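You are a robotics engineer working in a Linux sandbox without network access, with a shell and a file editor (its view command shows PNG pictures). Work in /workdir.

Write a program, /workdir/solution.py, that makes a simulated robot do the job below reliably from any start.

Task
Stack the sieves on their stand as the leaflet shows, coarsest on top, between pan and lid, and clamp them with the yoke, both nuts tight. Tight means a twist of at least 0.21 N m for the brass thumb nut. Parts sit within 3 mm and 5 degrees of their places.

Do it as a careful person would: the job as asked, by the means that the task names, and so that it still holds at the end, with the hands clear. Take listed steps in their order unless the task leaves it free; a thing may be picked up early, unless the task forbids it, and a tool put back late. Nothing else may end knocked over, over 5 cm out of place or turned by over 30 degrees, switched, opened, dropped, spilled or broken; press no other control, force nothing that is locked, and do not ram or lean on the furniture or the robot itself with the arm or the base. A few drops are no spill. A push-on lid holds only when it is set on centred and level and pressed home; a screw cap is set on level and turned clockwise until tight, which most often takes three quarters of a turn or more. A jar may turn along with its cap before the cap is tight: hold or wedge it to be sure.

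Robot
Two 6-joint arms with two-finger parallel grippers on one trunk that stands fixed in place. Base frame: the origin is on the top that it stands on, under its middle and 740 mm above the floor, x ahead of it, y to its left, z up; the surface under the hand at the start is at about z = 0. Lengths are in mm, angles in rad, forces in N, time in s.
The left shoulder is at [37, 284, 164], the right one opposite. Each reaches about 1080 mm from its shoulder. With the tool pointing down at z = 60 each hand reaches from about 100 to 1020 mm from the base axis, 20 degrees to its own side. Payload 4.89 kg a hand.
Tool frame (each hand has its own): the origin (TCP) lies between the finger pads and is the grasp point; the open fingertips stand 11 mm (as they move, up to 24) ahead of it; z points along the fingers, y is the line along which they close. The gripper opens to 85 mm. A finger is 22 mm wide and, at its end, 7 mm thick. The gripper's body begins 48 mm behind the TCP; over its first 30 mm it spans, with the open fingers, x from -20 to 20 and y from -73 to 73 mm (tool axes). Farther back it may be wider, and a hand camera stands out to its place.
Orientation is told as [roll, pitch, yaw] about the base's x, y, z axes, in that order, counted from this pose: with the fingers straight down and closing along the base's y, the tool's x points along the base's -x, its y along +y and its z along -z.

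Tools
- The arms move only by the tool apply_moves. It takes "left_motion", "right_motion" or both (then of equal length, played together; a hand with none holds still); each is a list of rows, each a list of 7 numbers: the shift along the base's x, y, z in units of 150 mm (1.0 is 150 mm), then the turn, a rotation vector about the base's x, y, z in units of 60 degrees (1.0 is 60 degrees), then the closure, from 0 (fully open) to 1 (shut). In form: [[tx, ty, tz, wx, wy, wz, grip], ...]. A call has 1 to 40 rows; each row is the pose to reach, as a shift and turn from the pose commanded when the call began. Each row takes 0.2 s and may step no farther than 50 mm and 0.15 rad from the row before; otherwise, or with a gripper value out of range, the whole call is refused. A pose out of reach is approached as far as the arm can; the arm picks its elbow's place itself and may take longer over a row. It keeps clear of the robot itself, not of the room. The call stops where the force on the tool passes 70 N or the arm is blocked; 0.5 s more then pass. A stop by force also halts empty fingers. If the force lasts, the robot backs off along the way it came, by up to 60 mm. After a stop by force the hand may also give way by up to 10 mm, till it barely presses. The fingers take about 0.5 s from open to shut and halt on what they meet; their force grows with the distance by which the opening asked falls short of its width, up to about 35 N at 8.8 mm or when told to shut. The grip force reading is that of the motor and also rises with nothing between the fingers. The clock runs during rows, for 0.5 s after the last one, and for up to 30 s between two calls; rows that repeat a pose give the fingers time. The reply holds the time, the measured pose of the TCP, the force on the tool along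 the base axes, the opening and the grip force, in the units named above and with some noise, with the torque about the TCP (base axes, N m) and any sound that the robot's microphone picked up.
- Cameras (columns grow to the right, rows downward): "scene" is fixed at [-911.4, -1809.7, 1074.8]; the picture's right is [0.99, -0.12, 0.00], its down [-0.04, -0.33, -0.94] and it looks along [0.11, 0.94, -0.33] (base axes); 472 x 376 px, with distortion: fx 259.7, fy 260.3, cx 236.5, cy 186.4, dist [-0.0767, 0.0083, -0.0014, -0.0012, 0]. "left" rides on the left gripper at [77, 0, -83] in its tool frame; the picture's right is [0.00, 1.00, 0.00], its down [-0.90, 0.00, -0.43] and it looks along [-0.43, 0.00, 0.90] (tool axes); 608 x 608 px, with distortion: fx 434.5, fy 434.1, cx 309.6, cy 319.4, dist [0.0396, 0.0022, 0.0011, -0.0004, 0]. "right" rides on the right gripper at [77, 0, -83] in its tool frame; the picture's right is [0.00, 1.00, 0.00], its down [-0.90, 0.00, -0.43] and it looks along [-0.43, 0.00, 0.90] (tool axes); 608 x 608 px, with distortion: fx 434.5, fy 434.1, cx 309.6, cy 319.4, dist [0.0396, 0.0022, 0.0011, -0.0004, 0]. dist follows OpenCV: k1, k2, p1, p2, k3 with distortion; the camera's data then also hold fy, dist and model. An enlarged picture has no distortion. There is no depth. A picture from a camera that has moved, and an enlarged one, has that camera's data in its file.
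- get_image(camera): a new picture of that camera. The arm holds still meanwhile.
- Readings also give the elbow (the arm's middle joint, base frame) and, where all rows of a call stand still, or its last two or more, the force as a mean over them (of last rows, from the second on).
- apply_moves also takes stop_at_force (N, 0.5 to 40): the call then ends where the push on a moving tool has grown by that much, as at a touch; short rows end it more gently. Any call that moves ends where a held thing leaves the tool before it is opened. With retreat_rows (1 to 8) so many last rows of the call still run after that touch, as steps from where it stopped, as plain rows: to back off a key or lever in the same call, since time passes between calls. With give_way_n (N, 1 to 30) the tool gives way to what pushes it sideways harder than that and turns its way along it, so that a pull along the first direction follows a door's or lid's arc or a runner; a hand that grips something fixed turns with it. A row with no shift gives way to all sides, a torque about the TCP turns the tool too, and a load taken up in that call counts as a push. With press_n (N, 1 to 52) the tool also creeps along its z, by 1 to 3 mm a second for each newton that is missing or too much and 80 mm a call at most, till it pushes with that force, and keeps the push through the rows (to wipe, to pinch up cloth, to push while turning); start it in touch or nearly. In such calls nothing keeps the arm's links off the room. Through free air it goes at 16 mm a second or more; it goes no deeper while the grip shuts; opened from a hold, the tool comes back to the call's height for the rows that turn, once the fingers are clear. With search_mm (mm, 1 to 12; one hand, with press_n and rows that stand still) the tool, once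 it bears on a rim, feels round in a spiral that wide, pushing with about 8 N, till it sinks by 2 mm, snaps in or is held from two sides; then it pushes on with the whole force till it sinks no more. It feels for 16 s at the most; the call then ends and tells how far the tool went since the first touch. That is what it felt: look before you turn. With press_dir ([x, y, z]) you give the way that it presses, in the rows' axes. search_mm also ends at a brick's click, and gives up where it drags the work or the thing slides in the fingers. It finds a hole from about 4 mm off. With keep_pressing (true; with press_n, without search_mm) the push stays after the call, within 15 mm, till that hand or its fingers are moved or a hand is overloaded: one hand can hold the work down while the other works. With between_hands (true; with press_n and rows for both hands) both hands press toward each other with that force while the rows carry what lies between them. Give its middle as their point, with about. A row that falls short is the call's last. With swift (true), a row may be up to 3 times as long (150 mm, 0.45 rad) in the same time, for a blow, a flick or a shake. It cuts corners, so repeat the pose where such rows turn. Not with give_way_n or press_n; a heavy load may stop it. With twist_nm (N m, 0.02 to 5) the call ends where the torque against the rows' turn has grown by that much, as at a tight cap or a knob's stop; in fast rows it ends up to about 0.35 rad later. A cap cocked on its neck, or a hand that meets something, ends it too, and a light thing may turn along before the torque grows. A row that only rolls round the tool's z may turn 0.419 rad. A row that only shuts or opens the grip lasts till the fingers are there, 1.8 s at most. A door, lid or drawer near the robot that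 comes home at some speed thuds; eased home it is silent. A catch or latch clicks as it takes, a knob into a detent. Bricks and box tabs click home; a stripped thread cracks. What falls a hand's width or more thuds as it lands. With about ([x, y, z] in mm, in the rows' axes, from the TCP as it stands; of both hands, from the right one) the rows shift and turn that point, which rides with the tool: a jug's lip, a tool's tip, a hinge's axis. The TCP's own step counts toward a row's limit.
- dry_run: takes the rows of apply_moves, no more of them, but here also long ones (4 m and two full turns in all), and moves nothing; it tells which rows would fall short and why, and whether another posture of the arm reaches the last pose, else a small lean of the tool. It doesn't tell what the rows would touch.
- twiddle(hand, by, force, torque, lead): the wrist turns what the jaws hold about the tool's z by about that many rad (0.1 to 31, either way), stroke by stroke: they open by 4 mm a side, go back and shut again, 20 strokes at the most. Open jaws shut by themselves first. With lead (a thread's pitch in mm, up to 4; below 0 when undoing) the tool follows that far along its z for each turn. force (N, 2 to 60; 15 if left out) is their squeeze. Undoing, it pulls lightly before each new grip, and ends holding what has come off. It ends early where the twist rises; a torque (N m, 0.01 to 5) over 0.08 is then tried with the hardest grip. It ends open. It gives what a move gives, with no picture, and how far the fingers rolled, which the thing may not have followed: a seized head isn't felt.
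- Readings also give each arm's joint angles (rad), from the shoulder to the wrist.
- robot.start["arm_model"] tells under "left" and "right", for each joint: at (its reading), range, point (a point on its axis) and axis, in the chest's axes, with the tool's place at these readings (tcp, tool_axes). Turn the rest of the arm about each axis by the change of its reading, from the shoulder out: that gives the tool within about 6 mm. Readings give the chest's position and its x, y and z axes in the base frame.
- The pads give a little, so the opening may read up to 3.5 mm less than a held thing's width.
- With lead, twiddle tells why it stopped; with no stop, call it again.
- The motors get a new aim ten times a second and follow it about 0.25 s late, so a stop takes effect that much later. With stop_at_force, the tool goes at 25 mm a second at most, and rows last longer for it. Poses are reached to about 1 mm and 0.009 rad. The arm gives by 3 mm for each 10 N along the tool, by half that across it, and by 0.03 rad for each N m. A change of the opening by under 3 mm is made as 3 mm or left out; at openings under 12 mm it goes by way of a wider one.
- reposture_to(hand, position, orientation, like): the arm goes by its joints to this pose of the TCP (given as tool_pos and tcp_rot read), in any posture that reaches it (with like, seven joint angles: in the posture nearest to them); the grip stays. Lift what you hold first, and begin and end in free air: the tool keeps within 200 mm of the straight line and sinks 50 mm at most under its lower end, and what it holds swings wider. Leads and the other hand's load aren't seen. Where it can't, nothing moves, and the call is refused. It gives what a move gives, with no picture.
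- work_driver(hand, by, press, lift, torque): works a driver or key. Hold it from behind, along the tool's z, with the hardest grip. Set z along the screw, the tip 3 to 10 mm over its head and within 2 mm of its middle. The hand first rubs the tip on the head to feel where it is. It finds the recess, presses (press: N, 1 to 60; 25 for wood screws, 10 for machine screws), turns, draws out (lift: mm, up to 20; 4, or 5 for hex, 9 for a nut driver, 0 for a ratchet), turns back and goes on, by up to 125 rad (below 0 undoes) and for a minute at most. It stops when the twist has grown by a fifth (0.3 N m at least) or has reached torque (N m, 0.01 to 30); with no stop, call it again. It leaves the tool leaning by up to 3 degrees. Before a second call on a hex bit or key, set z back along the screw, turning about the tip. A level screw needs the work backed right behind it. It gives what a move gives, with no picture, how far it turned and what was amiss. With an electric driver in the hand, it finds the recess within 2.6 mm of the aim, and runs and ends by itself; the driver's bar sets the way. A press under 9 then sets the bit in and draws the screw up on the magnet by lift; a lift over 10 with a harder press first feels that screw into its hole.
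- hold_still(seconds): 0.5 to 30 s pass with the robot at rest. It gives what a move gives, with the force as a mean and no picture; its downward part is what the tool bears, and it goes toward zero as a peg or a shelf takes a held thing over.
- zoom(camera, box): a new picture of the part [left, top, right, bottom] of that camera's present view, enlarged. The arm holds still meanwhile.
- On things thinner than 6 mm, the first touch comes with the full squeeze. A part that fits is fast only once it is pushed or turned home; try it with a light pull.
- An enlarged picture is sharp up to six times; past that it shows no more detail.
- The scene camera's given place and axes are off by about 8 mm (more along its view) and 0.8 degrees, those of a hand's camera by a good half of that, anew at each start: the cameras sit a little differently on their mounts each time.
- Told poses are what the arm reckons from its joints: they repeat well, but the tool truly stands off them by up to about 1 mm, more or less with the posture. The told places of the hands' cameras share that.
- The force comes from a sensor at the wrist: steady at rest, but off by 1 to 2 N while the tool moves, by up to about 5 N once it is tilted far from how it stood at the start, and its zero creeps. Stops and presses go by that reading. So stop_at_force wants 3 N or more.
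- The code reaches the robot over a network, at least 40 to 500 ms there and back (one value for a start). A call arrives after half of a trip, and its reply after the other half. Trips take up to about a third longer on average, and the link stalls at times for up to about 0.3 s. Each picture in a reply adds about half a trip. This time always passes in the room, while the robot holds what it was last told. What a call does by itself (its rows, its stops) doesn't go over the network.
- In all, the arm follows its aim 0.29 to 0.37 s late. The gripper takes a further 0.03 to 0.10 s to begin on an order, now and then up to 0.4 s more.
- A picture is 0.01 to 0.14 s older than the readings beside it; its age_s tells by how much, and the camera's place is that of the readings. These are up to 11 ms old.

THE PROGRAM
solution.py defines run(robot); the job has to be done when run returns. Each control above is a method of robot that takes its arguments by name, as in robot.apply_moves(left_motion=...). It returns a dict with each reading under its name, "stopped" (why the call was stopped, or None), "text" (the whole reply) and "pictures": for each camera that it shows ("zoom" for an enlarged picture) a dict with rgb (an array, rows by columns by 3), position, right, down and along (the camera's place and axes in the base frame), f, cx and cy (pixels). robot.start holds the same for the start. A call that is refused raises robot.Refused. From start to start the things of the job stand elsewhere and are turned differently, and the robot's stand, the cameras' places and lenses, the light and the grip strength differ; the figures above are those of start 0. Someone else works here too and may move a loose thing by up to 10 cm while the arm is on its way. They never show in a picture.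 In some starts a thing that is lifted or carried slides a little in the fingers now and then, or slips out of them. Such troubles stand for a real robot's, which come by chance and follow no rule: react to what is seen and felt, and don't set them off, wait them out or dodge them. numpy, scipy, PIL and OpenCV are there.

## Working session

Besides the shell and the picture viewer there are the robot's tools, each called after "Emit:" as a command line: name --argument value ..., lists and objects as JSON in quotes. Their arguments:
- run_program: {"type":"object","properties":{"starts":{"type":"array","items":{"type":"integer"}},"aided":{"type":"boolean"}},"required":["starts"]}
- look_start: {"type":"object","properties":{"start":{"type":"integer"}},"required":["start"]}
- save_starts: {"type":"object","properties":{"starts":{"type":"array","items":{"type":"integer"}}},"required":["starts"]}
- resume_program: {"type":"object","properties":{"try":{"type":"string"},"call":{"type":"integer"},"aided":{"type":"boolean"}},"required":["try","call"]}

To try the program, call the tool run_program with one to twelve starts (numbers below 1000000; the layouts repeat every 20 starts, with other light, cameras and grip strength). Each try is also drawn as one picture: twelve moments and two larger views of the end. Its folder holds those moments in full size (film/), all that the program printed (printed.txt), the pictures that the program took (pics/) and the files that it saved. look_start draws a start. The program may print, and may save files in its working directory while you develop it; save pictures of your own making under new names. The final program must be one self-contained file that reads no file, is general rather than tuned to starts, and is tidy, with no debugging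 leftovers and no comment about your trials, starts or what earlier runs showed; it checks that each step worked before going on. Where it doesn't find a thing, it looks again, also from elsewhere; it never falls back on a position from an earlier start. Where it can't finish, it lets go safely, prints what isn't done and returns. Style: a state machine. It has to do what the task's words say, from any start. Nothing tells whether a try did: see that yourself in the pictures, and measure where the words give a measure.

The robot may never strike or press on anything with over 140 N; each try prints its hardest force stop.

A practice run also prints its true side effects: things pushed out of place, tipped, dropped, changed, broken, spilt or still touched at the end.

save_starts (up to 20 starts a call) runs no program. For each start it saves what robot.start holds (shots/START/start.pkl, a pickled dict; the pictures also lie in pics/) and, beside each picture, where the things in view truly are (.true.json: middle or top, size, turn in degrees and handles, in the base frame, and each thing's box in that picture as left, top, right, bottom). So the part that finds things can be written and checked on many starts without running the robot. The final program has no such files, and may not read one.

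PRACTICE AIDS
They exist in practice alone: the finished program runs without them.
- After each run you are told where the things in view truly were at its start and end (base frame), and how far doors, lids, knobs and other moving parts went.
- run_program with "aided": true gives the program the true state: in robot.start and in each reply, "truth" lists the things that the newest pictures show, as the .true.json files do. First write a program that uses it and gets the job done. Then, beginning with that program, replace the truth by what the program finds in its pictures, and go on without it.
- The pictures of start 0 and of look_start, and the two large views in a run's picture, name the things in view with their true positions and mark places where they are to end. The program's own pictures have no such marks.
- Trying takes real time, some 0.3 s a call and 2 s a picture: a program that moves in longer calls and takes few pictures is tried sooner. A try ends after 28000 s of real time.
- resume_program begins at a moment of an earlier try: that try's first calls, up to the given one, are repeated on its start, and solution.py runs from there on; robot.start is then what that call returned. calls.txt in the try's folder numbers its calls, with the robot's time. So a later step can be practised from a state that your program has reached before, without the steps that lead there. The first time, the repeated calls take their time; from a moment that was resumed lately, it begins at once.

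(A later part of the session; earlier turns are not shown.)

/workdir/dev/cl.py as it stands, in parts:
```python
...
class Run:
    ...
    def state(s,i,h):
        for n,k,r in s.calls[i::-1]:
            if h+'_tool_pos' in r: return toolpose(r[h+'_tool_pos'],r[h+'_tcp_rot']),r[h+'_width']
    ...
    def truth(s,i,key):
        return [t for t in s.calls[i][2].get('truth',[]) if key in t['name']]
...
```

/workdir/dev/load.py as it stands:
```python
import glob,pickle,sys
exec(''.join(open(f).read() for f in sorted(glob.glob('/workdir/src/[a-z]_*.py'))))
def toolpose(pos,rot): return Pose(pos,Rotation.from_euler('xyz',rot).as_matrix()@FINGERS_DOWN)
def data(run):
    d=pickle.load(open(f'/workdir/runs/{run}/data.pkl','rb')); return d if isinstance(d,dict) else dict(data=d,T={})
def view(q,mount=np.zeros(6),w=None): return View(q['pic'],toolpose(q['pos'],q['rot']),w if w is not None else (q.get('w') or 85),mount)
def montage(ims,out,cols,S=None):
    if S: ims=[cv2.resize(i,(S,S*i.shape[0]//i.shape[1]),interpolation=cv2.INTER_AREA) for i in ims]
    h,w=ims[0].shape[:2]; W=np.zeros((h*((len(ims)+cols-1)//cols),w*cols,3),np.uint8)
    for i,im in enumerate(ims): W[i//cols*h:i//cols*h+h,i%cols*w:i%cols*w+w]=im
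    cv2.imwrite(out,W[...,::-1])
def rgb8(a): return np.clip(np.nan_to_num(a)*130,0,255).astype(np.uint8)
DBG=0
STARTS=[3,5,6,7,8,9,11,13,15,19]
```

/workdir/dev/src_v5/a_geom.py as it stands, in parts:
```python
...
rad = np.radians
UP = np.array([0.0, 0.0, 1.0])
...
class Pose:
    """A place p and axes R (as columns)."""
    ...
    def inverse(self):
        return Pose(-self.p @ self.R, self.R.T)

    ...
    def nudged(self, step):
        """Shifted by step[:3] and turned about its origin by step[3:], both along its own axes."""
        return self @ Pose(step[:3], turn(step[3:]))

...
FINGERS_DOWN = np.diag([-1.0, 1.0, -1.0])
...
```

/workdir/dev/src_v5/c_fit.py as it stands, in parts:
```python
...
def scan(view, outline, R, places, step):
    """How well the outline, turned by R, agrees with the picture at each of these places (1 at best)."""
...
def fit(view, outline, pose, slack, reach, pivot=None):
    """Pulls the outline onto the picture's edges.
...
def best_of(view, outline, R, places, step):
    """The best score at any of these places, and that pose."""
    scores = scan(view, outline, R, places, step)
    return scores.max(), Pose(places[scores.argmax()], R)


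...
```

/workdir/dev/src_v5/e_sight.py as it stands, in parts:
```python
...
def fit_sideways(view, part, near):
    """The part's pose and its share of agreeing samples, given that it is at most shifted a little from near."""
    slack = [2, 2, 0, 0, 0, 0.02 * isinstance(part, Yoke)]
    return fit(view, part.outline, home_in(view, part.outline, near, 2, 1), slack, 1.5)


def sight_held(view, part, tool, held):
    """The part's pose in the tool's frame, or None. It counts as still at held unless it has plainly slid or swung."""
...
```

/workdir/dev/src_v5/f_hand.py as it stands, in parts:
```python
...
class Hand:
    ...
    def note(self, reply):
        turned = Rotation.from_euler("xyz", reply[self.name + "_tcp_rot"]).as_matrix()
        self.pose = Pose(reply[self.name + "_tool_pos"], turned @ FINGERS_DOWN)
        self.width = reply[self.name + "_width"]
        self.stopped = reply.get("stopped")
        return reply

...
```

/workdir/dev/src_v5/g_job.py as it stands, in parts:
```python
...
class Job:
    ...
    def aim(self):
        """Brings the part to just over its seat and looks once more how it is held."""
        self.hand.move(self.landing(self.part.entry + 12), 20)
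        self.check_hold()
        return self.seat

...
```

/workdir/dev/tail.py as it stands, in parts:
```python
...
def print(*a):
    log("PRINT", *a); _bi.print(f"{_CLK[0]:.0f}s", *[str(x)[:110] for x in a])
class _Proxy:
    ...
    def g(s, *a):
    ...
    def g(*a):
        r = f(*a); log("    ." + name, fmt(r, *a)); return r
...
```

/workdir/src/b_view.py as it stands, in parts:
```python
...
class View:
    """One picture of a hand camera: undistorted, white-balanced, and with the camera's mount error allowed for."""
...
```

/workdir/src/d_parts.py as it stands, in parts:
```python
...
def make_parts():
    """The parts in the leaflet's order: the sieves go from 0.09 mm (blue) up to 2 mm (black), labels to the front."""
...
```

```bash
cd /workdir && export OMP_NUM_THREADS=1 && cat > dev/t63.py <<'EOF'
exec(open('/workdir/dev/cl.py').read())
import glob,os
names=['pan','blue','green','yellow','red','black']
out=[]
for f in sorted(glob.glob('/workdir/runs/02[1-7]_*/calls.pkl')):
    R=Run(f.split('/')[-2])
    for i,(n,k,r) in enumerate(R.calls):
        nt=R.notes[i]
        if not nt or nt['state']!='aim' or n!='get_image' or nt['done']>5: continue
        if i+1>=len(R.calls): continue
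        nx=R.note(i+1)
        if nx['state']!='seat' or not nx['held']: continue
        tool,w=R.state(i,nt['hand']); t=[x for x in R.truth(i,names[nt['done']]) if 'tray' not in x['name']]
        if not t: continue
        c=tool.inverse()(np.array(t[0]['centre'],float)); s=nx['held'](17.5*UP)
        lean=np.degrees(Pose(R=tool.R@FINGERS_DOWN).tilt)
        # following lowering calls
        j=i+1; lows=0
        while j<len(R.calls) and R.notes[j]['state']=='seat':
            lows+='stop_at_force' in R.calls[j][1]; j+=1
        st=[x for x in R.truth(i,'stand')]
        out.append((R.name,nt['done'],nt['hand']=='left',lean,w,*c,*s,lows,t[0]['tilt']))
pickle.dump(out,open('/workdir/dev/aim.pkl','wb'))
EOF
time python3 dev/t63.py; cat > dev/t64.py <<'EOF'
import pickle,numpy as np
o=pickle.load(open('/workdir/dev/aim.pkl','rb')); A=np.array([x[1:] for x in o],float)
for nm,sel in (('pan',A[:,0]==0),('colour',(A[:,0]>0)&(A[:,0]<5)),('black',A[:,0]==5)):
    for side in (1,-1):
      for left in (0,1):
        B=A[sel&(A[:,2]<3)&(np.sign(A[:,5])==side)&(A[:,1]==left)]
        if len(B): print(nm,side,'left' if left else 'right',len(B),'truth',np.round(B[:,4:7].mean(0),2),np.round(B[:,4:7].std(0),2),'seen',np.round(B[:,7:10].mean(0),2),np.round(B[:,7:10].std(0),2),'diff sd',np.round((B[:,7:10]-B[:,4:7]).std(0),2),'lows',np.bincount(B[:,10].astype(int)))
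print((A[:,2]>3).sum(),len(A))
EOF
python3 dev/t64.py
```

```text
pan 1 right 4 truth [ 0.84 51.06 24.02] [0.37 0.28 0.37] seen [ 1.44 50.89 23.44] [0.11 0.62 0.1 ] diff sd [0.38 0.77 0.32] lows [0 2 0 0 0 0 0 0 0 0 2]
pan -1 right 48 truth [ 3.000e-02 -5.087e+01  2.464e+01] [0.73 0.52 1.98] seen [  0.4  -50.74  23.84] [1.06 0.74 1.4 ] diff sd [0.7  0.81 1.28] lows [ 0 37  0  0  0  1  0  0  1  0  9]
colour 1 right 12 truth [3.000e-02 5.088e+01 2.401e+01] [0.38 0.44 0.41] seen [-0.32 50.56 23.95] [0.46 0.95 0.43] diff sd [0.65 0.99 0.32] lows [ 0 11  1]
colour 1 left 114 truth [ 0.17 50.91 24.27] [0.5  0.44 1.54] seen [ 0.28 50.62 24.2 ] [0.73 0.7  1.59] diff sd [0.78 0.84 0.54] lows [  0 109   0   4   1]
colour -1 right 41 truth [ 2.000e-02 -5.087e+01  2.358e+01] [0.42 0.48 0.75] seen [ 2.000e-02 -5.085e+01  2.383e+01] [0.54 0.8  0.84] diff sd [0.69 0.86 0.49] lows [ 0 40  0  1]
colour -1 left 3 truth [ -0.18 -50.63  23.74] [0.33 0.28 0.07] seen [  0.25 -51.58  24.14] [0.62 0.23 0.13] diff sd [0.84 0.07 0.15] lows [0 3]
black 1 right 3 truth [ 0.25 51.11 25.65] [0.62 0.63 0.95] seen [-0.2  48.35 23.84] [0.65 0.23 0.17] diff sd [1.24 0.44 1.12] lows [0 0 0 0 0 1 0 0 0 1 1]
black 1 left 6 truth [ 0.38 51.07 24.35] [0.46 0.75 0.63] seen [ 0.38 49.49 23.91] [0.54 1.4  0.61] diff sd [0.22 1.38 0.56] lows [0 5 0 1]
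black -1 right 4 truth [ -0.09 -50.79  26.35] [0.59 0.37 0.87] seen [  0.5  -49.89  24.87] [0.43 0.94 1.02] diff sd [0.8  1.24 1.02] lows [0 2 0 0 0 0 0 0 2]
black -1 left 32 truth [ -0.26 -50.94  24.48] [0.59 0.37 1.06] seen [ -0.44 -50.46  23.76] [1.15 1.45 0.41] diff sd [1.29 1.48 0.93] lows [ 0 27  4  0  0  0  0  0  0  0  1]
1 268
real	0m30.586s
user	0m4.693s
sys	0m23.656s
```

```bash
cd /workdir && export OMP_NUM_THREADS=1 && python3 - <<'EOF'
import pickle,numpy as np
o=pickle.load(open('/workdir/dev/aim.pkl','rb'))
for x in o:
    if x[11]>2: print(x[0],x[1],x[2],np.round(x[5:8],1),np.round(x[8:11],1),x[11])
EOF
cat dev/t60.py; cat dev/t59.py
```

```text
021_start119 1 True [-0.1 50.3 24. ] [ 0.5 51.1 24. ] 3
021_start121 1 False [ -0.4 -50.9  22.8] [ -0.8 -50.3  23.5] 3
021_start123 0 False [  0.2 -51.3  28.7] [  2.1 -49.9  23.9] 10
021_start125 0 False [  0.9 -51.4  24.5] [  2.1 -50.7  23.8] 10
021_start125 0 False [  1.6 -51.1  24.6] [  2.1 -50.6  23.5] 10
021_start125 0 False [ 0.3 51.3 24.5] [ 1.4 51.4 23.6] 10
021_start125 0 False [  0.4 -50.8  23.5] [  1.3 -50.4  23.7] 10
021_start125 0 False [  0.8 -50.9  23.8] [  2.2 -50.6  22.6] 10
021_start125 0 False [  0.2 -50.6  24. ] [  1.3 -50.4  23.7] 10
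021_start125 0 False [ 0.8 50.7 24.2] [ 1.6 50.7 23.4] 10
021_start125 0 False [ -0.3 -50.1  35.4] [  1.2 -49.9  32.9] 10
021_start125 0 False [ -0.5 -51.5  23.7] [  0.5 -50.9  23.8] 10
021_start127 5 True [ 0.8 50.9 23.8] [ 1.1 46.6 22.8] 3
025_start125 5 False [ -0.7 -51.2  26.9] [  1.1 -49.1  25.4] 8
025_start136 5 False [-0.3 51.7 27. ] [ 0.6 48.6 23.6] 9
025_start137 0 False [  0.7 -50.6  26.7] [ -0.1 -49.8  23. ] 5
025_start139 1 True [-0.1 50.8 24.6] [-0.5 49.6 24.1] 3
027_start140 1 True [ 0.5 50.7 24.6] [ 0.6 49.3 23.1] 3
027_start140 5 False [-0.1 50.2 25.3] [-0.3 48.1 23.8] 5
027_start140 5 False [ -0.4 -51.   27. ] [  0.5 -48.8  23.9] 8
027_start144 0 False [ -0.2 -50.9  28.8] [  0.4 -51.6  23.3] 8
027_start144 5 True [ -0.7 -51.3  29.6] [  2.2 -47.4  24.6] 10
027_start144 5 False [ 1.1 51.4 24.7] [-1.  48.3 24.1] 10
027_start149 0 False [  1.  -50.7  28. ] [  2.7 -50.9  23.7] 10
027_start150 1 True [-0.  51.1 23.5] [-0.  50.9 23.4] 4
027_start153 1 True [ 0.1 50.8 24.2] [ 0.9 50.1 23.8] 3
exec(open('/workdir/dev/cl.py').read())
R=Run(sys.argv[1]); prev=None
for i,(n,k,r) in enumerate(R.calls):
    t=R.truth(i,sys.argv[2])
    if t and t[0]['centre'][2]>60 and (t[0]['yaw'],t[0]['tilt'])!=prev:
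        prev=(t[0]['yaw'],t[0]['tilt']); print(i,r.get('clock'),R.notes[i]['state'],R.notes[i]['done'],t[0]['centre'],prev)
exec(open('/workdir/dev/cl.py').read())
import glob,os
rows=[]
for d in sorted(glob.glob('/workdir/runs/02[1567]_*')):
    name=os.path.basename(d); R=Run(name)
    last={}
    for i in range(len(R.calls)):
        for t in R.calls[i][2].get('truth',[]) or []: last[t['name']]=t
    sy=last['sieve stand']['yaw']; acc={}
    for j,l in enumerate(R.log):
        m=re.search(r'#(\d+) INSPECT (\w+ sieve) .*T \[\(\[.*\], ([-\d.]+),',l)
        if m and 'sight_label' in R.log[j-1] and 'None' not in R.log[j-1]:
            yaw=float(re.search(r'yaw ([-\d.]+)',R.log[j-1])[1]); st=R.note(int(m[1])-1)['stand']
            meas=np.degrees(wrap(rad(yaw)-st.yaw)); true=(float(m[3])-sy+90)%180-90
            ok='PRINT' not in R.log[j+1]
            rows.append((meas,true,ok,m[2]))
            if ok: acc[m[2]]=(round(meas,1),true)
    for k,(meas,true) in acc.items():
        fin=(last[k]['yaw']-sy+90)%180-90
        if abs(fin)>=3 or abs(fin-true)>=2: print(name,k,'measured',meas,'true then',true,'final',fin)
a=np.array([r[:2] for r in rows]); print(len(a),'err mean',(a[:,0]-a[:,1]).mean(),'sd',(a[:,0]-a[:,1]).std(),'max',np.abs(a[:,0]-a[:,1]).max())
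print(np.histogram(np.abs(a[:,0]),[0,1,2,2.5,3,3.75,5,20])[0])
for k in set(r[3] for r in rows):
    b=np.array([r[:2] for r in rows if r[3]==k]); print(k,np.round((b[:,0]-b[:,1]).mean(),2),np.round((b[:,0]-b[:,1]).std(),2),'true mean',np.round(b[:,1].mean(),2))
```

```bash
cd /workdir && export OMP_NUM_THREADS=1 && cat > dev/t65.py <<'EOF'
exec(open('/workdir/dev/cl.py').read())
import glob,os
names=['pan','blue','green','yellow','red','black']
out=[]
for f in sorted(glob.glob('/workdir/runs/0[12][0-9]_*/calls.pkl')):
    name=f.split('/')[-2]
    if int(name[:3])<16 or name in('016_start101','021_start125'): continue
    R=Run(name); cur=None
    for i,(n,k,r) in enumerate(R.calls):
        nt=R.notes[i] if i<len(R.notes) else None
        if not nt or nt['state'] not in('grip','carry','aim') or n!='get_image' or nt['done']>5: continue
        tool,w=R.state(i,nt['hand']); t=[x for x in R.truth(i,names[nt['done']]) if 'tray' not in x['name']]
        if not t: continue
        d=dict(name=name,i=i,st=nt['state'],done=nt['done'],tool=(tool.p,tool.R),w=w,mount=nt['mount'],pic=next(iter(r['pictures'].values())),t=t[0],pose=nt['pose'],gripped=nt['gripped'])
        c=tool.inverse()(np.array(t[0]['centre'],float))
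        if nt['state']=='grip': cur=[d]; out.append(cur)
        elif cur: cur.append(d)
def moved(g): return any(Pose(*d['tool']).inverse()(np.array(d['t']['centre'],float))[2]>26 or d['t']['tilt']>1 for d in g)
keep=[g for j,g in enumerate(out) if len(g)>1 and (g[0]['done'] in(0,5) or moved(g) or j%4==0)]
print(len(out),len(keep),sum(map(moved,keep)))
pickle.dump(keep,open('/workdir/dev/dish.pkl','wb'))
EOF
time python3 dev/t65.py; ls -la dev/dish.pkl; df -h /workdir | tail -1; free -g
```

```text
426 229 41
-rw-r--r-- 1 agent agent 323669911 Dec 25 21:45 dev/dish.pkl
/dev/vda        252G   14G   69G  17% /
               total        used        free      shared  buff/cache   available
Mem:               3           0           1           0           2           3
Swap:              0           0           0
real	0m23.947s
user	0m8.936s
sys	0m11.846s
```

```bash
cd /workdir && export OMP_NUM_THREADS=1 && cat > dev/evd.py <<'EOF'
exec(open('/workdir/dev/cl.py').read())
G=pickle.load(open('/workdir/dev/dish.pkl','rb'))
PARTS=make_parts()
def view(d): return View({**d['pic'],'rgb':cv2.imdecode(d['pic']['rgb'],1)},Pose(*d['tool']),d['w'],d['mount'])
def centred(g):
    """gripped pose with the wall centred in the pads"""
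    tool=Pose(*g[0]['tool']); h=Pose(*g[1]['gripped']); pose=tool@h
    if abs(h.R[2,2])<0.99: return None
    c=h(17*UP); h.p[:2]+=np.array([0,np.sign(c[1])*50.9])-c[:2]
    return h
def evaluate(f,kinds,centre=True,verbose=True,parts=PARTS):
    E={}
    for g in G:
        kind='pan' if g[0]['done']==0 else 'black' if g[0]['done']==5 else 'colour'
        if kind not in kinds: continue
        part=parts[g[0]['done']]; h0=centred(g)
        if h0 is None: continue
        if not centre: h0=Pose(*g[1]['gripped'])
        for d in g[1:]:
            tool=Pose(*d['tool']); c=tool.inverse()(np.array(d['t']['centre'],float))
            if abs(c[2]-24)>14 or abs(abs(c[1])-51)>4 or d['w']<2: continue
            h=f(view(d),part,tool,h0)
            e=h and np.r_[h(17.5*UP)-c,np.degrees((tool@h).tilt)-d['t']['tilt']]
            bad=h is None or np.hypot(*e[:2])>2.5 or abs(e[2])>2.2 or abs(e[3])>2.5
            E.setdefault((kind,d['st']),[]).append((e,bad))
            if bad and verbose: print('  ',d['name'],d['i'],kind,d['st'],None if h is None else np.round(e,1),'truth',np.round(c,1),'tilt',d['t']['tilt'])
    for k,e in sorted(E.items()):
        g=np.array([x[0] for x in e if x[0] is not None])
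        print(k,'n',len(e),'none',len(e)-len(g),'bad',sum(x[1] for x in e),'mean',np.round(g.mean(0),1),'sd',np.round(g.std(0),2),'rms xy',np.round(np.sqrt((g[:,:2]**2).sum(1).mean()),2))
EOF
cat > dev/t66.py <<'EOF'
exec(open('/workdir/dev/evd.py').read())
def sight_dish(view, part, tool, held, side=0.5):
    pads, expected = tool @ Pose([0, 0, 16]), tool @ held
    slides = np.array([[0, 0, z] for z in np.arange(-4.5, 12.1, 1.5)])
    guesses = []
    for swing in rad(np.arange(-15, 16, 5)):
        pose = pads.nudged([0, 0, 0, 0, swing, 0]) @ pads.inverse() @ expected
        value, pose = best_of(view, part.outline, pose.R, pose.p + slides @ tool.R.T, 1.8)
        guesses.append((value - 0.2 * abs(swing), pose))
    swung, swung_share = fit(view, part.outline, max(guesses, key=score)[1], [side, side, 3, 0, 0.1, 0], 2.5, pads)
    slid, slid_share = fit(view, part.outline, Pose(swung.p, expected.R), [side, side, 3, 0, 0, 0], 2, pads)
    still, still_share = fit(view, part.outline, expected, [side, side, 1, 0, 0, 0], 1.5, pads)
    plainly_swung = np.arccos(min(1, swung.R[:, 2] @ expected.R[:, 2])) > rad(1.5)
    share, pose = max((still_share*1.2, still),(slid_share, slid), (swung_share / 1.15 * plainly_swung, swung), key=score)
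    return tool.inverse() @ pose if share > 0.6 * part.agreement else None
kinds=sys.argv[1].split(',')
for k in sys.argv[2:]:
    print('==',k)
    if k=='old': evaluate(sight_held,kinds,False,False)
    else: evaluate(lambda *a: sight_dish(*a,float(k)),kinds,True,k=='0.15')
EOF
time python3 dev/t66.py pan,black,colour old 0.15 0
```

```text
== old
('black', 'aim') n 73 none 0 bad 17 mean [ 0.2 -0.  -0.9 -0.2] sd [1.25 1.63 1.23 0.5 ] rms xy 2.06
('black', 'carry') n 75 none 0 bad 16 mean [-0.  -0.  -1.   0.2] sd [1.14 1.65 1.76 1.82] rms xy 2.0
('colour', 'aim') n 80 none 0 bad 0 mean [ 0.  -0.3  0.1  0. ] sd [0.85 0.87 0.63 0.4 ] rms xy 1.26
('colour', 'carry') n 80 none 0 bad 2 mean [-0.1 -0.3  0.3  0. ] sd [0.82 0.86 0.7  0.41] rms xy 1.24
('pan', 'aim') n 73 none 0 bad 8 mean [ 0.4 -0.1 -0.5 -0.1] sd [0.83 0.9  1.4  0.54] rms xy 1.29
('pan', 'carry') n 73 none 0 bad 3 mean [ 0.3 -0.1 -0.2 -0. ] sd [0.8  0.88 0.93 0.45] rms xy 1.23
== 0.15
   016_start100 87 pan carry [ 1.6 -0.6  3.6  3.2] truth [ -1.2 -50.2  23.7] tilt 0
   016_start102 88 pan aim [-0.1 -0.2  2.7  0.3] truth [  0.1 -50.4  23.6] tilt 0
   016_start102 144 colour carry [ 0.  -0.5  2.5  0.2] truth [  0.  -50.3  24.2] tilt 0
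   016_start102 146 colour aim [-0.8 -0.3  2.5  0.3] truth [  0.8 -50.4  23.6] tilt 0
   016_start105 86 pan carry [ 0.3 -0.2  3.1  0.1] truth [  0.2 -50.8  24.4] tilt 0
   016_start105 88 pan aim [ 0.3 -0.4  3.5  0.1] truth [  0.1 -50.4  24.1] tilt 0
   016_start105 184 pan carry [ 0.3 -0.5  2.4  0.3] truth [  0.  -50.3  24. ] tilt 0
   017_start103 90 pan aim [ 0.1 -0.   2.3 -1. ] truth [ 0.7 51.  24.1] tilt 1
   017_start103 267 black carry [-1.2  0.1 -3.3 -0.8] truth [  1.2 -51.   27.8] tilt 1
   017_start103 269 black aim [-0.3  0.3 -2.7 -0.8] truth [  0.4 -51.2  27.9] tilt 1
   017_start107 213 colour aim [0.7 0.4 2.3 0.3] truth [-0.5 50.5 24.2] tilt 0
   017_start107 243 black aim [-0.9  0.1  2.5  1.5] truth [ 0.7 50.8 23.3] tilt 0
   017_start108 86 pan carry [0.3 0.1 2.6 0.1] truth [-0.  50.7 23.7] tilt 0
   017_start110 86 pan carry [-0.8  0.7  3.1 -0.7] truth [ 0.3 50.1 30.5] tilt 1
   017_start111 204 colour carry [-0.7 -0.8  4.7  0.3] truth [ 1.  51.9 22.9] tilt 0
   017_start111 206 colour aim None truth [ 0.4 51.5 22.6] tilt 0
   017_start111 278 black carry [ 1.4  0.8 -2.9 -0.7] truth [-1.1 50.1 29.4] tilt 1
   017_start111 280 black aim [-1.   0.   7.6 16.3] truth [-1.5 50.9 29. ] tilt 1
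   017_start112 88 pan aim [0.5 1.  2.3 0.1] truth [ -0.2 -51.9  23.9] tilt 0
   017_start114 85 pan carry [ 0.9 -0.5  3.1  0.1] truth [ -0.6 -50.5  30.3] tilt 0
   017_start114 87 pan aim [ 0.4 -1.2  3.9  0.1] truth [  0.1 -49.7  30.2] tilt 0
   017_start114 112 pan carry [ 1.3 -0.6  2.9 -0.8] truth [ -0.6 -50.5  24.3] tilt 1
   017_start114 114 pan aim [ 0.9 -0.8  3.5  0.1] truth [ -0.3 -50.2  24.9] tilt 0
   017_start114 233 colour carry [-0.2  0.8  2.3  0.4] truth [ 0.3 50.  22.3] tilt 0
   017_start114 268 black aim [-0.9  0.1 -2.2  0.1] truth [  0.7 -51.   24.6] tilt 0
   017_start116 86 pan carry [ 0.6  0.1 -3.5  0.2] truth [ -0.8 -51.1  24.4] tilt 0
   017_start116 88 pan aim [ 0.  -0.2 -3.1  0.2] truth [ -0.2 -50.9  24.2] tilt 0
   017_start116 188 colour carry None truth [-1.5 51.7 27.8] tilt 1
   017_start116 190 colour aim None truth [-1.4 51.2 28.7] tilt 1
   017_start117 117 colour carry [-1.2 -1.   3.8  0.2] truth [ 0.7 51.7 23.9] tilt 0
   017_start117 119 colour aim [-0.8 -1.   3.3  0.1] truth [ 0.2 51.6 24.5] tilt 0
   018_start107 117 colour carry [ 0.4 -0.1  2.3 -0.7] truth [-0.4 50.8 23.5] tilt 1
   018_start107 119 colour aim [ 0.8 -0.3  2.7  0.2] truth [-0.7 51.1 23.4] tilt 0
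   018_start107 243 black carry [-0.9 -0.   3.   2. ] truth [ 0.6 50.9 23.4] tilt 0
   019_start107 113 colour carry [ 0.6 -0.4  2.4  0.1] truth [-0.6 51.1 24. ] tilt 0
   019_start107 115 colour aim [-0.2  0.3  3.2  0.2] truth [ 0.4 50.4 23.1] tilt 0
   019_start107 231 black carry [-1.5 -0.2  2.8  1.6] truth [ 1.3 51.1 24.3] tilt 0
   019_start107 233 black aim [-0.9 -0.   3.2  1.8] truth [ 0.6 50.9 24.1] tilt 0
   019_start116 83 pan carry [ 0.6  0.  -3.2  0.2] truth [ -0.8 -51.1  24.8] tilt 0
   019_start116 85 pan aim [ 0.1 -0.3 -2.7  0.3] truth [ -0.3 -50.8  24.5] tilt 0
   020_start107 208 colour carry [-0.2 -0.1  2.4  0.3] truth [ 0.4 51.1 24.1] tilt 0
   020_start107 210 colour aim [0.5 0.2 2.7 0.4] truth [-0.4 50.7 24. ] tilt 0
   020_start107 238 black carry [-1.  -0.5  2.8  2.1] truth [ 0.5 51.4 23.9] tilt 0
   020_start107 240 black aim [-1.1  0.1  2.7  1.5] truth [ 0.8 50.8 23.5] tilt 0
   020_start111 257 black aim [ 0.3 -0.7  3.  -1. ] truth [ -0.6 -50.2  24.8] tilt 1
   021_start118 115 colour carry [-0.  -0.4  3.   0.1] truth [-0.4 51.1 23.9] tilt 0
   021_start118 117 colour aim [-0.4 -0.8  3.2  0.1] truth [-0.  51.5 24.3] tilt 0
   021_start118 247 colour carry [-0.2 -1.1  2.9  0.3] truth [ 0.3 51.8 23.4] tilt 0
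   021_start118 249 colour aim [-0.5  0.1  6.8  1.1] truth [ 0.3 50.9 23.8] tilt 1
   021_start120 206 colour carry None truth [ 0.4 50.7 23.5] tilt 0
   021_start120 208 colour aim None truth [ 0.7 50.2 23.1] tilt 1
   021_start120 236 black aim [ 0.5  0.  -2.3 -0.9] truth [ -0.5 -51.   24.4] tilt 1
   021_start121 290 colour aim [-0.6 -0.1 -2.4 -0.8] truth [ 0.4 51.1 23.7] tilt 1
   021_start121 319 colour carry None truth [-0.  50.5 28.8] tilt 0
   021_start123 84 pan carry [ 0.4  0.2  2.5 -0.8] truth [  0.2 -51.2  29.1] tilt 1
   021_start123 86 pan aim [-0.4  0.5  2.7 -0.6] truth [  0.2 -51.3  28.7] tilt 1
   021_start127 270 black carry [-1.2 -0.6 -2.4  0.4] truth [ 1.1 51.5 24.3] tilt 0
   021_start128 86 pan carry [ 0.3 -0.6 -2.4  0.3] truth [ -0.4 -50.5  23.9] tilt 0
   021_start129 122 colour carry [-0.3 -0.9  2.3  0.2] truth [ 0.4 51.6 23.6] tilt 0
   025_start125 87 pan carry [-0.3  0.4  4.5 -0.9] truth [  0.7 -51.5  23.2] tilt 1
   025_start125 89 pan aim [-1.1 -0.3  3.7 -0.8] truth [  1.3 -50.8  24. ] tilt 1
   025_start125 121 pan carry [-1.7  0.4  7.9 -2.8] truth [  0.  -51.5  25. ] tilt 3
   025_start125 123 pan aim [-1.2 -0.1  6.2 -0.2] truth [  0.3 -50.9  25.5] tilt 1
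   025_start125 162 pan carry [ 0.  -0.1  2.6 -0.8] truth [  0.9 -51.   23.2] tilt 1
   025_start125 164 pan aim [-0.5  0.7  4.2 -0.6] truth [  0.5 -51.8  23.5] tilt 1
   025_start125 348 black carry [ 0.5 -0.3 -3.7 -0.9] truth [ -0.6 -50.6  26.9] tilt 1
   025_start125 350 black aim [ 0.7  0.3 -3.7 -0.8] truth [ -0.7 -51.2  26.9] tilt 1
   025_start130 87 pan carry [0.3 0.9 2.4 0.2] truth [ -0.3 -51.6  23.3] tilt 0
   025_start130 89 pan aim [-0.   0.2  2.3  0. ] truth [  0.1 -50.9  23.7] tilt 0
   025_start130 152 colour carry [-0.2  0.4  3.3  0.1] truth [  0.3 -51.2  22.7] tilt 0
   025_start130 154 colour aim [-0.4  0.7  3.1  0.1] truth [  0.5 -51.4  22.7] tilt 0
   025_start130 238 black carry [-0.1 -0.1  2.4  0.1] truth [ -0.1 -50.8  23.7] tilt 0
   025_start132 229 colour carry [-0.9 -0.4  2.3  0.2] truth [ 1.1 51.3 23.6] tilt 0
   025_start132 231 colour aim [-0.3  0.5  3.3  0.4] truth [ 0.6 50.5 23.8] tilt 0
   025_start133 152 colour aim None truth [  0.2 -50.4  23.4] tilt 0
   025_start134 276 black aim [-1.  -0.5 -3.3  0.1] truth [  0.9 -50.4  25.5] tilt 0
   025_start138 87 pan aim [-0.3 -1.   3.2  0.1] truth [  0.6 -49.7  23.6] tilt 0
   026_start145 149 colour carry [-0.5  0.   2.8  0.2] truth [  0.1 -50.7  23.1] tilt 0
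   026_start145 239 black aim [-1.3 -0.3  8.4 15.7] truth [ -1.3 -50.6  24.4] tilt 1
   026_start153 85 pan carry [ 0.9  0.1 -2.6  0.5] truth [ -1.1 -51.2  24.9] tilt 0
   026_start153 87 pan aim [ 0.8 -0.2 -3.6  0.1] truth [ -1.  -50.9  25. ] tilt 0
   026_start153 229 colour carry [ 0.  -0.   2.6  0. ] truth [ 0.3 51.  24.8] tilt 0
   026_start153 231 colour aim [-0.5  0.3  2.8  0.1] truth [ 0.8 50.8 24.7] tilt 0
   027_start140 87 pan carry [ 0.5  1.  -3.5  0.1] truth [ -1.  -52.   23.3] tilt 0
   027_start140 89 pan aim [ 1.   0.8 -2.8  0. ] truth [ -1.2 -51.9  23.8] tilt 0
   027_start140 199 colour carry None truth [  0.1 -51.9  22.7] tilt 0
   027_start140 201 colour aim None truth [  0.  -51.9  23. ] tilt 0
   027_start140 410 black carry [ 0.4  0.9 -2.7  0.2] truth [ -0.3 -51.8  27.4] tilt 0
   027_start141 99 pan carry [ 0.7 -0.7  2.7 -0.5] truth [  0.  -50.3  22.6] tilt 1
   027_start141 101 pan aim [0.7 0.6 2.4 0.4] truth [ -0.4 -51.4  23.9] tilt 0
   027_start142 89 pan aim [ 0.2 -0.3  2.9  0.2] truth [  0.  -50.5  24. ] tilt 0
   027_start143 245 black carry [-0.2 -0.9 -2.7  0.2] truth [  0.1 -50.1  25.4] tilt 0
   027_start144 84 pan carry [-0.3 -0.3 -3.2  0.4] truth [  0.1 -50.7  24.4] tilt 0
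   027_start144 86 pan aim [ 0.1 -0.  -5.3 -0.8] truth [ -0.2 -50.9  28.8] tilt 1
   027_start144 146 colour carry [ 0.3 -0.7  3.5 -0.8] truth [ 0.2 51.6 27.1] tilt 1
   027_start144 148 colour aim [-0.9  0.2  3.   2. ] truth [ 0.4 50.7 29.5] tilt 0
   027_start144 207 colour carry None truth [  0.9 -50.8  22.9] tilt 0
   027_start144 209 colour aim [-0.5 -0.4 -3.   1.6] truth [  0.4 -50.7  23.3] tilt 0
   027_start144 301 black aim [ 0.7  0.5 -4.8 -0.8] truth [ -0.7 -51.3  29.6] tilt 1
   027_start147 86 pan aim [ 0.5  1.  -2.8  0.3] truth [ -0.7 -52.   24.2] tilt 0
   027_start148 255 black carry [-2.  -0.7 -8.4 11. ] truth [  0.7 -50.2  23.3] tilt 1
   027_start149 88 pan aim None truth [  1.  -50.7  28. ] tilt 1
   027_start149 162 pan carry [-0.1 -0.1  4.2  0.1] truth [ 1.  51.2 23.2] tilt 0
   027_start149 164 pan aim [-0.3 -0.5  3.3  0.1] truth [ 1.1 51.4 23.9] tilt 0
   027_start153 86 pan carry [ 1.4  0.2 -3.  -0.7] truth [ -1.5 -51.3  24.3] tilt 1
   027_start153 88 pan aim [ 1.   0.1 -4.  -0.6] truth [ -1.2 -51.1  24.4] tilt 1
   027_start153 219 colour carry [0.2 0.3 2.6 0.2] truth [ 0.7 50.7 23.7] tilt 0
('black', 'aim') n 73 none 0 bad 12 mean [0.  0.  0.  0.4] sd [0.72 0.47 1.95 2.72] rms xy 0.87
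('black', 'carry') n 75 none 0 bad 11 mean [-0.  -0.1 -0.2  0.2] sd [0.8  0.47 1.67 1.45] rms xy 0.93
('colour', 'aim') n 80 none 5 bad 19 mean [-0.2 -0.1  0.6  0.1] sd [0.58 0.48 1.59 0.49] rms xy 0.78
('colour', 'carry') n 80 none 5 bad 21 mean [-0.2 -0.1  0.7  0. ] sd [0.54 0.5  1.45 0.4 ] rms xy 0.78
('pan', 'aim') n 73 none 1 bad 23 mean [ 0.2 -0.1  0.3 -0.1] sd [0.63 0.51 2.17 0.44] rms xy 0.83
('pan', 'carry') n 73 none 0 bad 21 mean [ 0.2 -0.   0.4  0. ] sd [0.69 0.49 2.1  0.73] rms xy 0.88
== 0
('black', 'aim') n 73 none 0 bad 13 mean [-0.1  0.   0.3  0.7] sd [0.88 0.47 2.44 3.63] rms xy 1.0
('black', 'carry') n 75 none 0 bad 15 mean [-0.  -0.1 -0.   0.2] sd [0.89 0.47 1.9  1.55] rms xy 1.02
('colour', 'aim') n 80 none 7 bad 25 mean [-0.2 -0.   0.6  0.1] sd [0.56 0.43 1.79 0.53] rms xy 0.72
('colour', 'carry') n 80 none 6 bad 26 mean [-0.2 -0.1  0.7  0. ] sd [0.51 0.46 1.67 0.41] rms xy 0.73
('pan', 'aim') n 73 none 0 bad 29 mean [ 0.1 -0.1  0.4 -0.2] sd [0.69 0.5  2.44 0.45] rms xy 0.86
('pan', 'carry') n 73 none 0 bad 31 mean [0.2 0.  0.4 0. ] sd [0.65 0.47 2.2  0.81] rms xy 0.82
real	6m22.266s
user	6m7.905s
sys	0m29.248s
```

```bash
cd /workdir && export OMP_NUM_THREADS=1 && cat > dev/t67.py <<'EOF'
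exec(open('/workdir/dev/cl.py').read())
import glob,os
names=['pan','blue','green','yellow','red','black']
P=make_parts()
out=[]
for f in sorted(glob.glob('/workdir/runs/02[1-7]_*/calls.pkl')):
    R=Run(f.split('/')[-2]); seq=None
    for i,(n,k,r) in enumerate(R.calls):
        nt=R.notes[i]
        if not nt or nt['state']!='seat' or nt['done']>5: seq=None; continue
        if not('stop_at_force' in k or 'press_n' in k): continue
        nx=R.note(i); tool,w=R.state(i,nt['hand']); t=[x for x in R.truth(i,names[nt['done']]) if 'tray' not in x['name']]
        if not t or not nx['held']: continue
        seat=nx['stand']@P[nt['done']].seat
        est=tool@nx['held']
        if seq is None: seq=[]; out.append((R.name,nt['done'],seq))
        c=np.array(t[0]['centre'],float)
        seq.append(('press' if 'press_n' in k else 'low',est.p[2]-seat.p[2],c[2]-17.5-seat.p[2],t[0]['tilt'],*(c-seat.p)[:2],*r[nt['hand']+'_force']))
pickle.dump(out,open('/workdir/dev/seat.pkl','wb'))
EOF
python3 dev/t67.py; python3 - <<'EOF'
import pickle,numpy as np
o=pickle.load(open('/workdir/dev/seat.pkl','rb'))
one=np.array([s[0][1:4] for n,d,s in o if d>0 and len(s)==1]); print(len(one),np.histogram(one[:,0],np.arange(-5,5))[0],np.histogram(one[:,1],np.arange(-3,6))[0])
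for n,d,s in o:
    if len(s)>1 and n!='021_start125': print(n,d,' '.join(f"{x[0][0]}{x[1]:.1f}/{x[2]:.1f}/{x[3]}" for x in s[:9]))
EOF
```

```text
197 [  0   0   0   4 103  80   7   1   2] [  0   0   0 194   0   1   1   1]
021_start119 1 l4.1/4.5/1 l5.9/6.5/0 l0.1/0.5/0
021_start121 1 l3.5/4.5/1 l4.5/5.5/1 l-0.3/0.5/0
021_start123 0 l8.0/3.5/1 l9.1/4.5/1 l7.4/3.5/1 l8.7/4.5/3 l6.0/1.5/2 l8.3/5.5/3 l8.6/4.5/3 l8.1/3.5/3 l8.4/4.5/3
021_start127 5 l7.7/7.5/1 l8.3/7.5/1 l1.3/0.5/0
025_start125 0 l2.7/2.5/2 p0.7/1.5/2
025_start125 0 l3.8/3.5/4 p3.0/2.5/3
025_start125 0 l1.9/1.5/2 p0.4/0.5/0
025_start125 5 l8.3/7.5/1 l8.2/7.5/1 l5.1/4.5/2 l7.4/6.5/3 l4.6/4.5/3 l6.7/6.5/3 l8.5/7.5/4 l2.5/1.5/1
025_start130 0 l2.6/2.5/0 p0.3/0.5/0
025_start131 5 l7.4/7.5/1 l1.2/0.5/1
025_start132 0 l2.0/2.5/0 p0.5/0.5/0
025_start132 5 l8.6/8.5/0 l0.6/0.5/0
025_start134 5 l4.2/2.5/0 l1.6/0.5/0
025_start136 5 l10.1/7.5/1 l9.8/7.5/1 l9.4/7.5/2 l10.2/7.5/1 l8.4/6.5/2 l10.3/7.5/1 l9.6/7.5/1 l9.0/6.5/1 l3.0/0.5/0
025_start137 0 l6.6/3.5/0 p4.6/2.5/1 l7.5/4.5/1 p6.7/4.5/1 l5.9/3.5/1 p4.1/1.5/1 l7.7/4.5/1 p6.9/4.5/2 l6.4/3.5/1
025_start138 0 l2.2/2.5/1 p0.3/0.5/0
025_start139 1 l4.0/4.5/1 l5.9/5.5/0 l0.5/0.5/0
026_start165 0 l1.9/1.5/1 p0.1/0.5/0
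027_start140 1 l6.4/4.5/0 l8.3/6.5/1 l1.9/0.5/0
027_start140 1 l3.9/4.5/1 l0.3/0.5/0
027_start140 5 l8.6/7.5/0 l5.5/4.5/1 l8.5/7.5/0 l5.7/4.5/0 l1.0/0.5/0
027_start140 5 l9.6/7.5/1 l9.9/7.5/1 l9.7/7.5/1 l10.1/7.5/1 l9.7/7.5/1 l10.1/7.5/1 l10.6/7.5/1 l3.4/0.5/0
027_start142 0 l2.4/2.5/0 p0.4/0.5/0
027_start144 0 l8.1/3.5/0 p5.0/1.5/1 l8.8/4.5/1 p6.2/2.5/2 l8.9/4.5/1 p5.9/1.5/1 l7.7/3.5/2 p6.3/2.5/2 l6.3/1.5/2
027_start144 5 l10.4/6.5/2 l10.9/7.5/1 l9.8/7.5/2 l9.1/6.5/2 l10.6/7.5/2 l7.0/2.5/1 l9.9/6.5/2 l10.7/7.5/1 l11.6/7.5/0
027_start144 5 l7.9/7.5/1 l4.5/3.5/1 l6.8/7.5/1 l7.2/7.5/1 l4.3/3.5/0 l5.3/4.5/0 l8.0/7.5/0 l8.0/7.5/1 l8.4/7.5/0
027_start145 0 l2.9/3.5/1 p0.1/0.5/0
027_start146 0 l2.9/2.5/0 p0.1/0.5/0
027_start148 5 l7.2/6.5/2 l0.5/0.5/0
027_start149 0 l7.8/4.5/1 p5.0/2.5/2 l7.6/4.5/2 p5.2/2.5/2 l6.1/2.5/2 p4.1/1.5/2 l6.9/4.5/4 p4.8/3.5/4 l5.6/2.5/3
027_start150 1 l4.7/4.5/1 l4.1/4.5/0 l4.3/4.5/1 l-0.2/0.5/0
027_start153 0 l2.3/1.5/0 p0.6/0.5/0
027_start153 1 l4.1/4.5/1 l4.8/5.5/1 l-0.2/0.5/0
```

```bash
cd /workdir && export OMP_NUM_THREADS=1 && cat > dev/t68.py <<'EOF'
exec(open('/workdir/dev/cl.py').read())
G=pickle.load(open('/workdir/dev/dish.pkl','rb'))
PARTS=make_parts()
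def view(d): return View({**d['pic'],'rgb':cv2.imdecode(d['pic']['rgb'],1)},Pose(*d['tool']),d['w'],d['mount'])
def hyps(view, part, tool, held):
    pads, expected = tool @ Pose([0, 0, 16]), tool @ held
    slides = np.array([[0, 0, z] for z in np.arange(-3, 12.1, 1.0)])
    sc=scan(view,part.outline,expected.R,expected.p + slides @ tool.R.T,1.5)
    start=Pose(expected.p + slides[sc.argmax()] @ tool.R.T,expected.R)
    res={}
    for side in (0.1,0.3,0.6):
        res['slid',side]=fit(view, part.outline, start, [side, side, 3, 0, 0, 0], 2, pads)
        res['from0',side]=fit(view, part.outline, expected, [side, side, 3, 0, 0, 0], 2, pads)
    res['still']=fit_sideways(view,part,expected)
    o=sight_held(view,part,tool,held); res['old']=(tool@o,1) if o else (expected,0)
    return {k:((tool.inverse()@p).p-held.p,s) for k,(p,s) in res.items()}
out=[]
for g in G:
    kind='pan' if g[0]['done']==0 else 'black' if g[0]['done']==5 else 'colour'
    part=PARTS[g[0]['done']]; h0=Pose(*g[1]['gripped'])
    if abs(h0.R[2,2])<0.99: continue
    for d in g[1:]:
        tool=Pose(*d['tool']); c=tool.inverse()(np.array(d['t']['centre'],float))
        if abs(c[2]-24)>14 or abs(abs(c[1])-51)>4 or d['w']<2 or d['t']['tilt']>2: continue
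        out.append((d['name'],d['i'],kind,d['st'],c[2]-h0(17.5*UP)[2],hyps(view(d),part,tool,h0)))
pickle.dump(out,open('/workdir/dev/hyp.pkl','wb'))
EOF
time python3 dev/t68.py; cat > dev/t69.py <<'EOF'
import pickle,numpy as np
o=pickle.load(open('/workdir/dev/hyp.pkl','rb'))
for kind in ('pan','colour','black'):
    L=[x for x in o if x[2]==kind]; t=np.array([x[4] for x in L]); print(kind,len(L),'slid>2',(t>2).sum())
    for k in L[0][5]:
        e=np.array([x[5][k][0][2] for x in L])-t
        print('  ',k,'still: mean %.2f sd %.2f >2.5: %d'%(e[t<=2].mean(),e[t<=2].std(),(abs(e[t<=2])>2.5).sum()),' slid: mean %.2f sd %.2f >2.5: %d'%(e[t>2].mean(),e[t>2].std(),(abs(e[t>2])>2.5).sum()))
for x in o:
    if x[2]!='colour' and x[4]>2 and abs(x[5]['old'][0][2]-x[4])>2: print(x[:4],round(x[4],1),[(np.round(x[5][k][0],1).tolist(),round(x[5][k][1],2)) for k in ('still',('slid',0.3),('from0',0.3))])
EOF
python3 dev/t69.py
```

```text
pan 145 slid>2 14
   ('slid', 0.1) still: mean 0.74 sd 2.12 >2.5: 29  slid: mean 0.31 sd 3.14 >2.5: 7
   ('from0', 0.1) still: mean 0.69 sd 2.06 >2.5: 29  slid: mean -2.39 sd 2.22 >2.5: 8
   ('slid', 0.3) still: mean 0.55 sd 1.79 >2.5: 17  slid: mean 0.27 sd 2.76 >2.5: 7
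   ('from0', 0.3) still: mean 0.42 sd 1.63 >2.5: 14  slid: mean -2.42 sd 1.88 >2.5: 8
   ('slid', 0.6) still: mean 0.41 sd 1.25 >2.5: 10  slid: mean 0.38 sd 1.78 >2.5: 3
   ('from0', 0.6) still: mean 0.13 sd 0.88 >2.5: 3  slid: mean -2.27 sd 1.69 >2.5: 6
   still still: mean -0.34 sd 0.51 >2.5: 0  slid: mean -5.13 sd 1.14 >2.5: 14
   old still: mean -0.26 sd 0.74 >2.5: 2  slid: mean -1.29 sd 2.98 >2.5: 8
colour 160 slid>2 35
   ('slid', 0.1) still: mean 0.30 sd 0.94 >2.5: 4  slid: mean 0.23 sd 1.78 >2.5: 8
   ('from0', 0.1) still: mean 0.29 sd 0.93 >2.5: 3  slid: mean -0.50 sd 2.28 >2.5: 10
   ('slid', 0.3) still: mean 0.35 sd 0.70 >2.5: 1  slid: mean 0.24 sd 0.94 >2.5: 1
   ('from0', 0.3) still: mean 0.34 sd 0.67 >2.5: 0  slid: mean -0.13 sd 1.33 >2.5: 3
   ('slid', 0.6) still: mean 0.43 sd 0.74 >2.5: 0  slid: mean 0.40 sd 0.71 >2.5: 1
   ('from0', 0.6) still: mean 0.40 sd 0.72 >2.5: 0  slid: mean 0.00 sd 1.19 >2.5: 1
   still still: mean -0.02 sd 0.53 >2.5: 0  slid: mean -3.98 sd 1.39 >2.5: 30
   old still: mean 0.11 sd 0.63 >2.5: 0  slid: mean 0.38 sd 0.78 >2.5: 0
black 148 slid>2 21
   ('slid', 0.1) still: mean -0.02 sd 1.38 >2.5: 8  slid: mean -1.67 sd 1.62 >2.5: 6
   ('from0', 0.1) still: mean -0.14 sd 0.87 >2.5: 2  slid: mean -3.52 sd 1.73 >2.5: 14
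   ('slid', 0.3) still: mean -0.05 sd 1.35 >2.5: 7  slid: mean -1.47 sd 1.48 >2.5: 3
   ('from0', 0.3) still: mean -0.31 sd 0.81 >2.5: 2  slid: mean -3.30 sd 1.76 >2.5: 13
   ('slid', 0.6) still: mean -0.17 sd 1.15 >2.5: 4  slid: mean -0.97 sd 1.29 >2.5: 3
   ('from0', 0.6) still: mean -0.38 sd 0.69 >2.5: 1  slid: mean -2.92 sd 1.88 >2.5: 10
   still still: mean -0.52 sd 0.53 >2.5: 0  slid: mean -4.09 sd 1.19 >2.5: 19
   old still: mean -0.51 sd 0.54 >2.5: 0  slid: mean -3.51 sd 2.71 >2.5: 14
('016_start105', 113, 'pan', 'carry') 4.1 [([0.3, 0.1, -0.0], np.float64(0.57)), ([-0.2, 0.3, 1.4], np.float64(0.63)), ([-0.1, 0.3, 1.2], np.float64(0.61))]
('016_start105', 115, 'pan', 'aim') 4.9 [([0.2, 0.3, -0.0], np.float64(0.54)), ([-0.1, 0.3, 0.9], np.float64(0.59)), ([-0.1, 0.3, 0.8], np.float64(0.59))]
('016_start109', 284, 'black', 'carry') 4.9 [([-2.3, 2.8, 0.0], np.float64(0.18)), ([0.1, 0.1, 6.6], np.float64(0.39)), ([-0.1, 0.0, -1.2], np.float64(0.12))]
('017_start103', 269, 'black', 'aim') 3.6 [([1.5, 1.4, -0.0], np.float64(0.46)), ([0.5, 0.0, 3.5], np.float64(0.46)), ([-0.3, 0.0, -0.7], np.float64(0.2))]
('017_start110', 86, 'pan', 'carry') 7.1 [([2.7, -1.6, -0.0], np.float64(0.35)), ([-0.0, -0.0, 9.1], np.float64(0.58)), ([-0.1, -0.2, 2.4], np.float64(0.19))]
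('017_start111', 278, 'black', 'carry') 6.1 [([0.4, 0.1, -0.0], np.float64(0.37)), ([-0.2, 0.1, 1.4], np.float64(0.3)), ([0.1, 0.1, 0.7], np.float64(0.35))]
('017_start111', 280, 'black', 'aim') 5.7 [([0.9, -1.9, 0.0], np.float64(0.42)), ([-0.0, 0.1, 1.6], np.float64(0.25)), ([0.1, 0.2, 1.1], np.float64(0.28))]
('017_start111', 371, 'black', 'carry') 4.9 [([3.6, -0.2, 0.0], np.float64(0.49)), ([-0.1, 0.2, 6.1], np.float64(0.26)), ([-0.0, 0.0, -0.0], np.float64(0.16))]
('017_start111', 373, 'black', 'aim') 5.2 [([3.4, -0.6, 0.0], np.float64(0.49)), ([-0.1, 0.0, 5.2], np.float64(0.36)), ([-0.0, 0.0, -0.9], np.float64(0.16))]
('017_start113', 384, 'black', 'carry') 2.5 [([-1.3, -1.9, 0.0], np.float64(0.44)), ([-0.1, -0.0, 1.3], np.float64(0.28)), ([-0.1, -0.0, 1.3], np.float64(0.28))]
('017_start113', 386, 'black', 'aim') 2.3 [([-1.3, -1.8, -0.0], np.float64(0.49)), ([0.1, 0.0, -0.1], np.float64(0.25)), ([0.1, 0.0, -0.1], np.float64(0.25))]
('017_start114', 87, 'pan', 'aim') 5.9 [([2.5, 2.1, -0.0], np.float64(0.41)), ([0.3, -0.0, 10.4], np.float64(0.46)), ([0.1, 0.1, 3.9], np.float64(0.19))]
('021_start123', 86, 'pan', 'aim') 4.8 [([1.4, 0.9, 0.0], np.float64(0.51)), ([-0.3, 0.3, 4.9], np.float64(0.6)), ([-0.1, 0.4, 4.5], np.float64(0.63))]
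('025_start125', 348, 'black', 'carry') 3.5 [([0.3, 1.2, 0.0], np.float64(0.49)), ([0.1, -0.1, 1.1], np.float64(0.5)), ([0.1, -0.1, 1.1], np.float64(0.5))]
('025_start136', 306, 'black', 'carry') 3.6 [([0.5, -1.6, -0.0], np.float64(0.44)), ([-0.1, -0.0, 1.4], np.float64(0.29)), ([-0.1, -0.0, 1.3], np.float64(0.3))]
('025_start136', 308, 'black', 'aim') 3.3 [([-0.1, -1.7, -0.0], np.float64(0.39)), ([-0.2, 0.1, 1.2], np.float64(0.39)), ([-0.0, 0.1, 0.7], np.float64(0.39))]
('025_start137', 105, 'pan', 'aim') 3.7 [([-0.4, -0.3, 0.0], np.float64(0.57)), ([-0.2, -0.2, -0.3], np.float64(0.5)), ([-0.2, -0.2, -0.3], np.float64(0.5))]
('027_start140', 410, 'black', 'carry') 3.5 [([-0.7, 1.4, -0.0], np.float64(0.3)), ([-0.1, 0.1, 0.8], np.float64(0.3)), ([-0.1, 0.1, 0.8], np.float64(0.3))]
('027_start140', 412, 'black', 'aim') 3.1 [([-0.1, 0.5, -0.0], np.float64(0.3)), ([-0.4, -0.0, 1.5], np.float64(0.37)), ([-0.4, 0.0, 1.5], np.float64(0.39))]
('027_start144', 86, 'pan', 'aim') 5.5 [([2.2, 0.2, -0.0], np.float64(0.56)), ([0.5, -0.5, 5.1], np.float64(0.51)), ([0.6, -0.4, 4.7], np.float64(0.57))]
('027_start144', 301, 'black', 'aim') 5.0 [([1.6, 2.4, 0.0], np.float64(0.29)), ([0.0, -0.2, 3.9], np.float64(0.39)), ([-0.0, -0.0, -2.4], np.float64(0.23))]
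('027_start144', 427, 'black', 'carry') 2.7 [([0.5, 1.1, 0.0], np.float64(0.44)), ([0.1, 0.1, 1.2], np.float64(0.4)), ([0.1, 0.1, 1.2], np.float64(0.42))]
('027_start144', 429, 'black', 'aim') 2.7 [([0.5, 0.9, 0.0], np.float64(0.34)), ([-0.0, -0.2, 1.6], np.float64(0.4)), ([-0.0, -0.2, 1.6], np.float64(0.39))]
('027_start149', 88, 'pan', 'aim') 4.3 [([2.7, 0.9, 0.0], np.float64(0.52)), ([0.4, -0.3, 7.5], np.float64(0.52)), ([-0.0, 0.1, 2.4], np.float64(0.15))]
real	4m7.795s
user	3m58.145s
sys	0m14.661s
```

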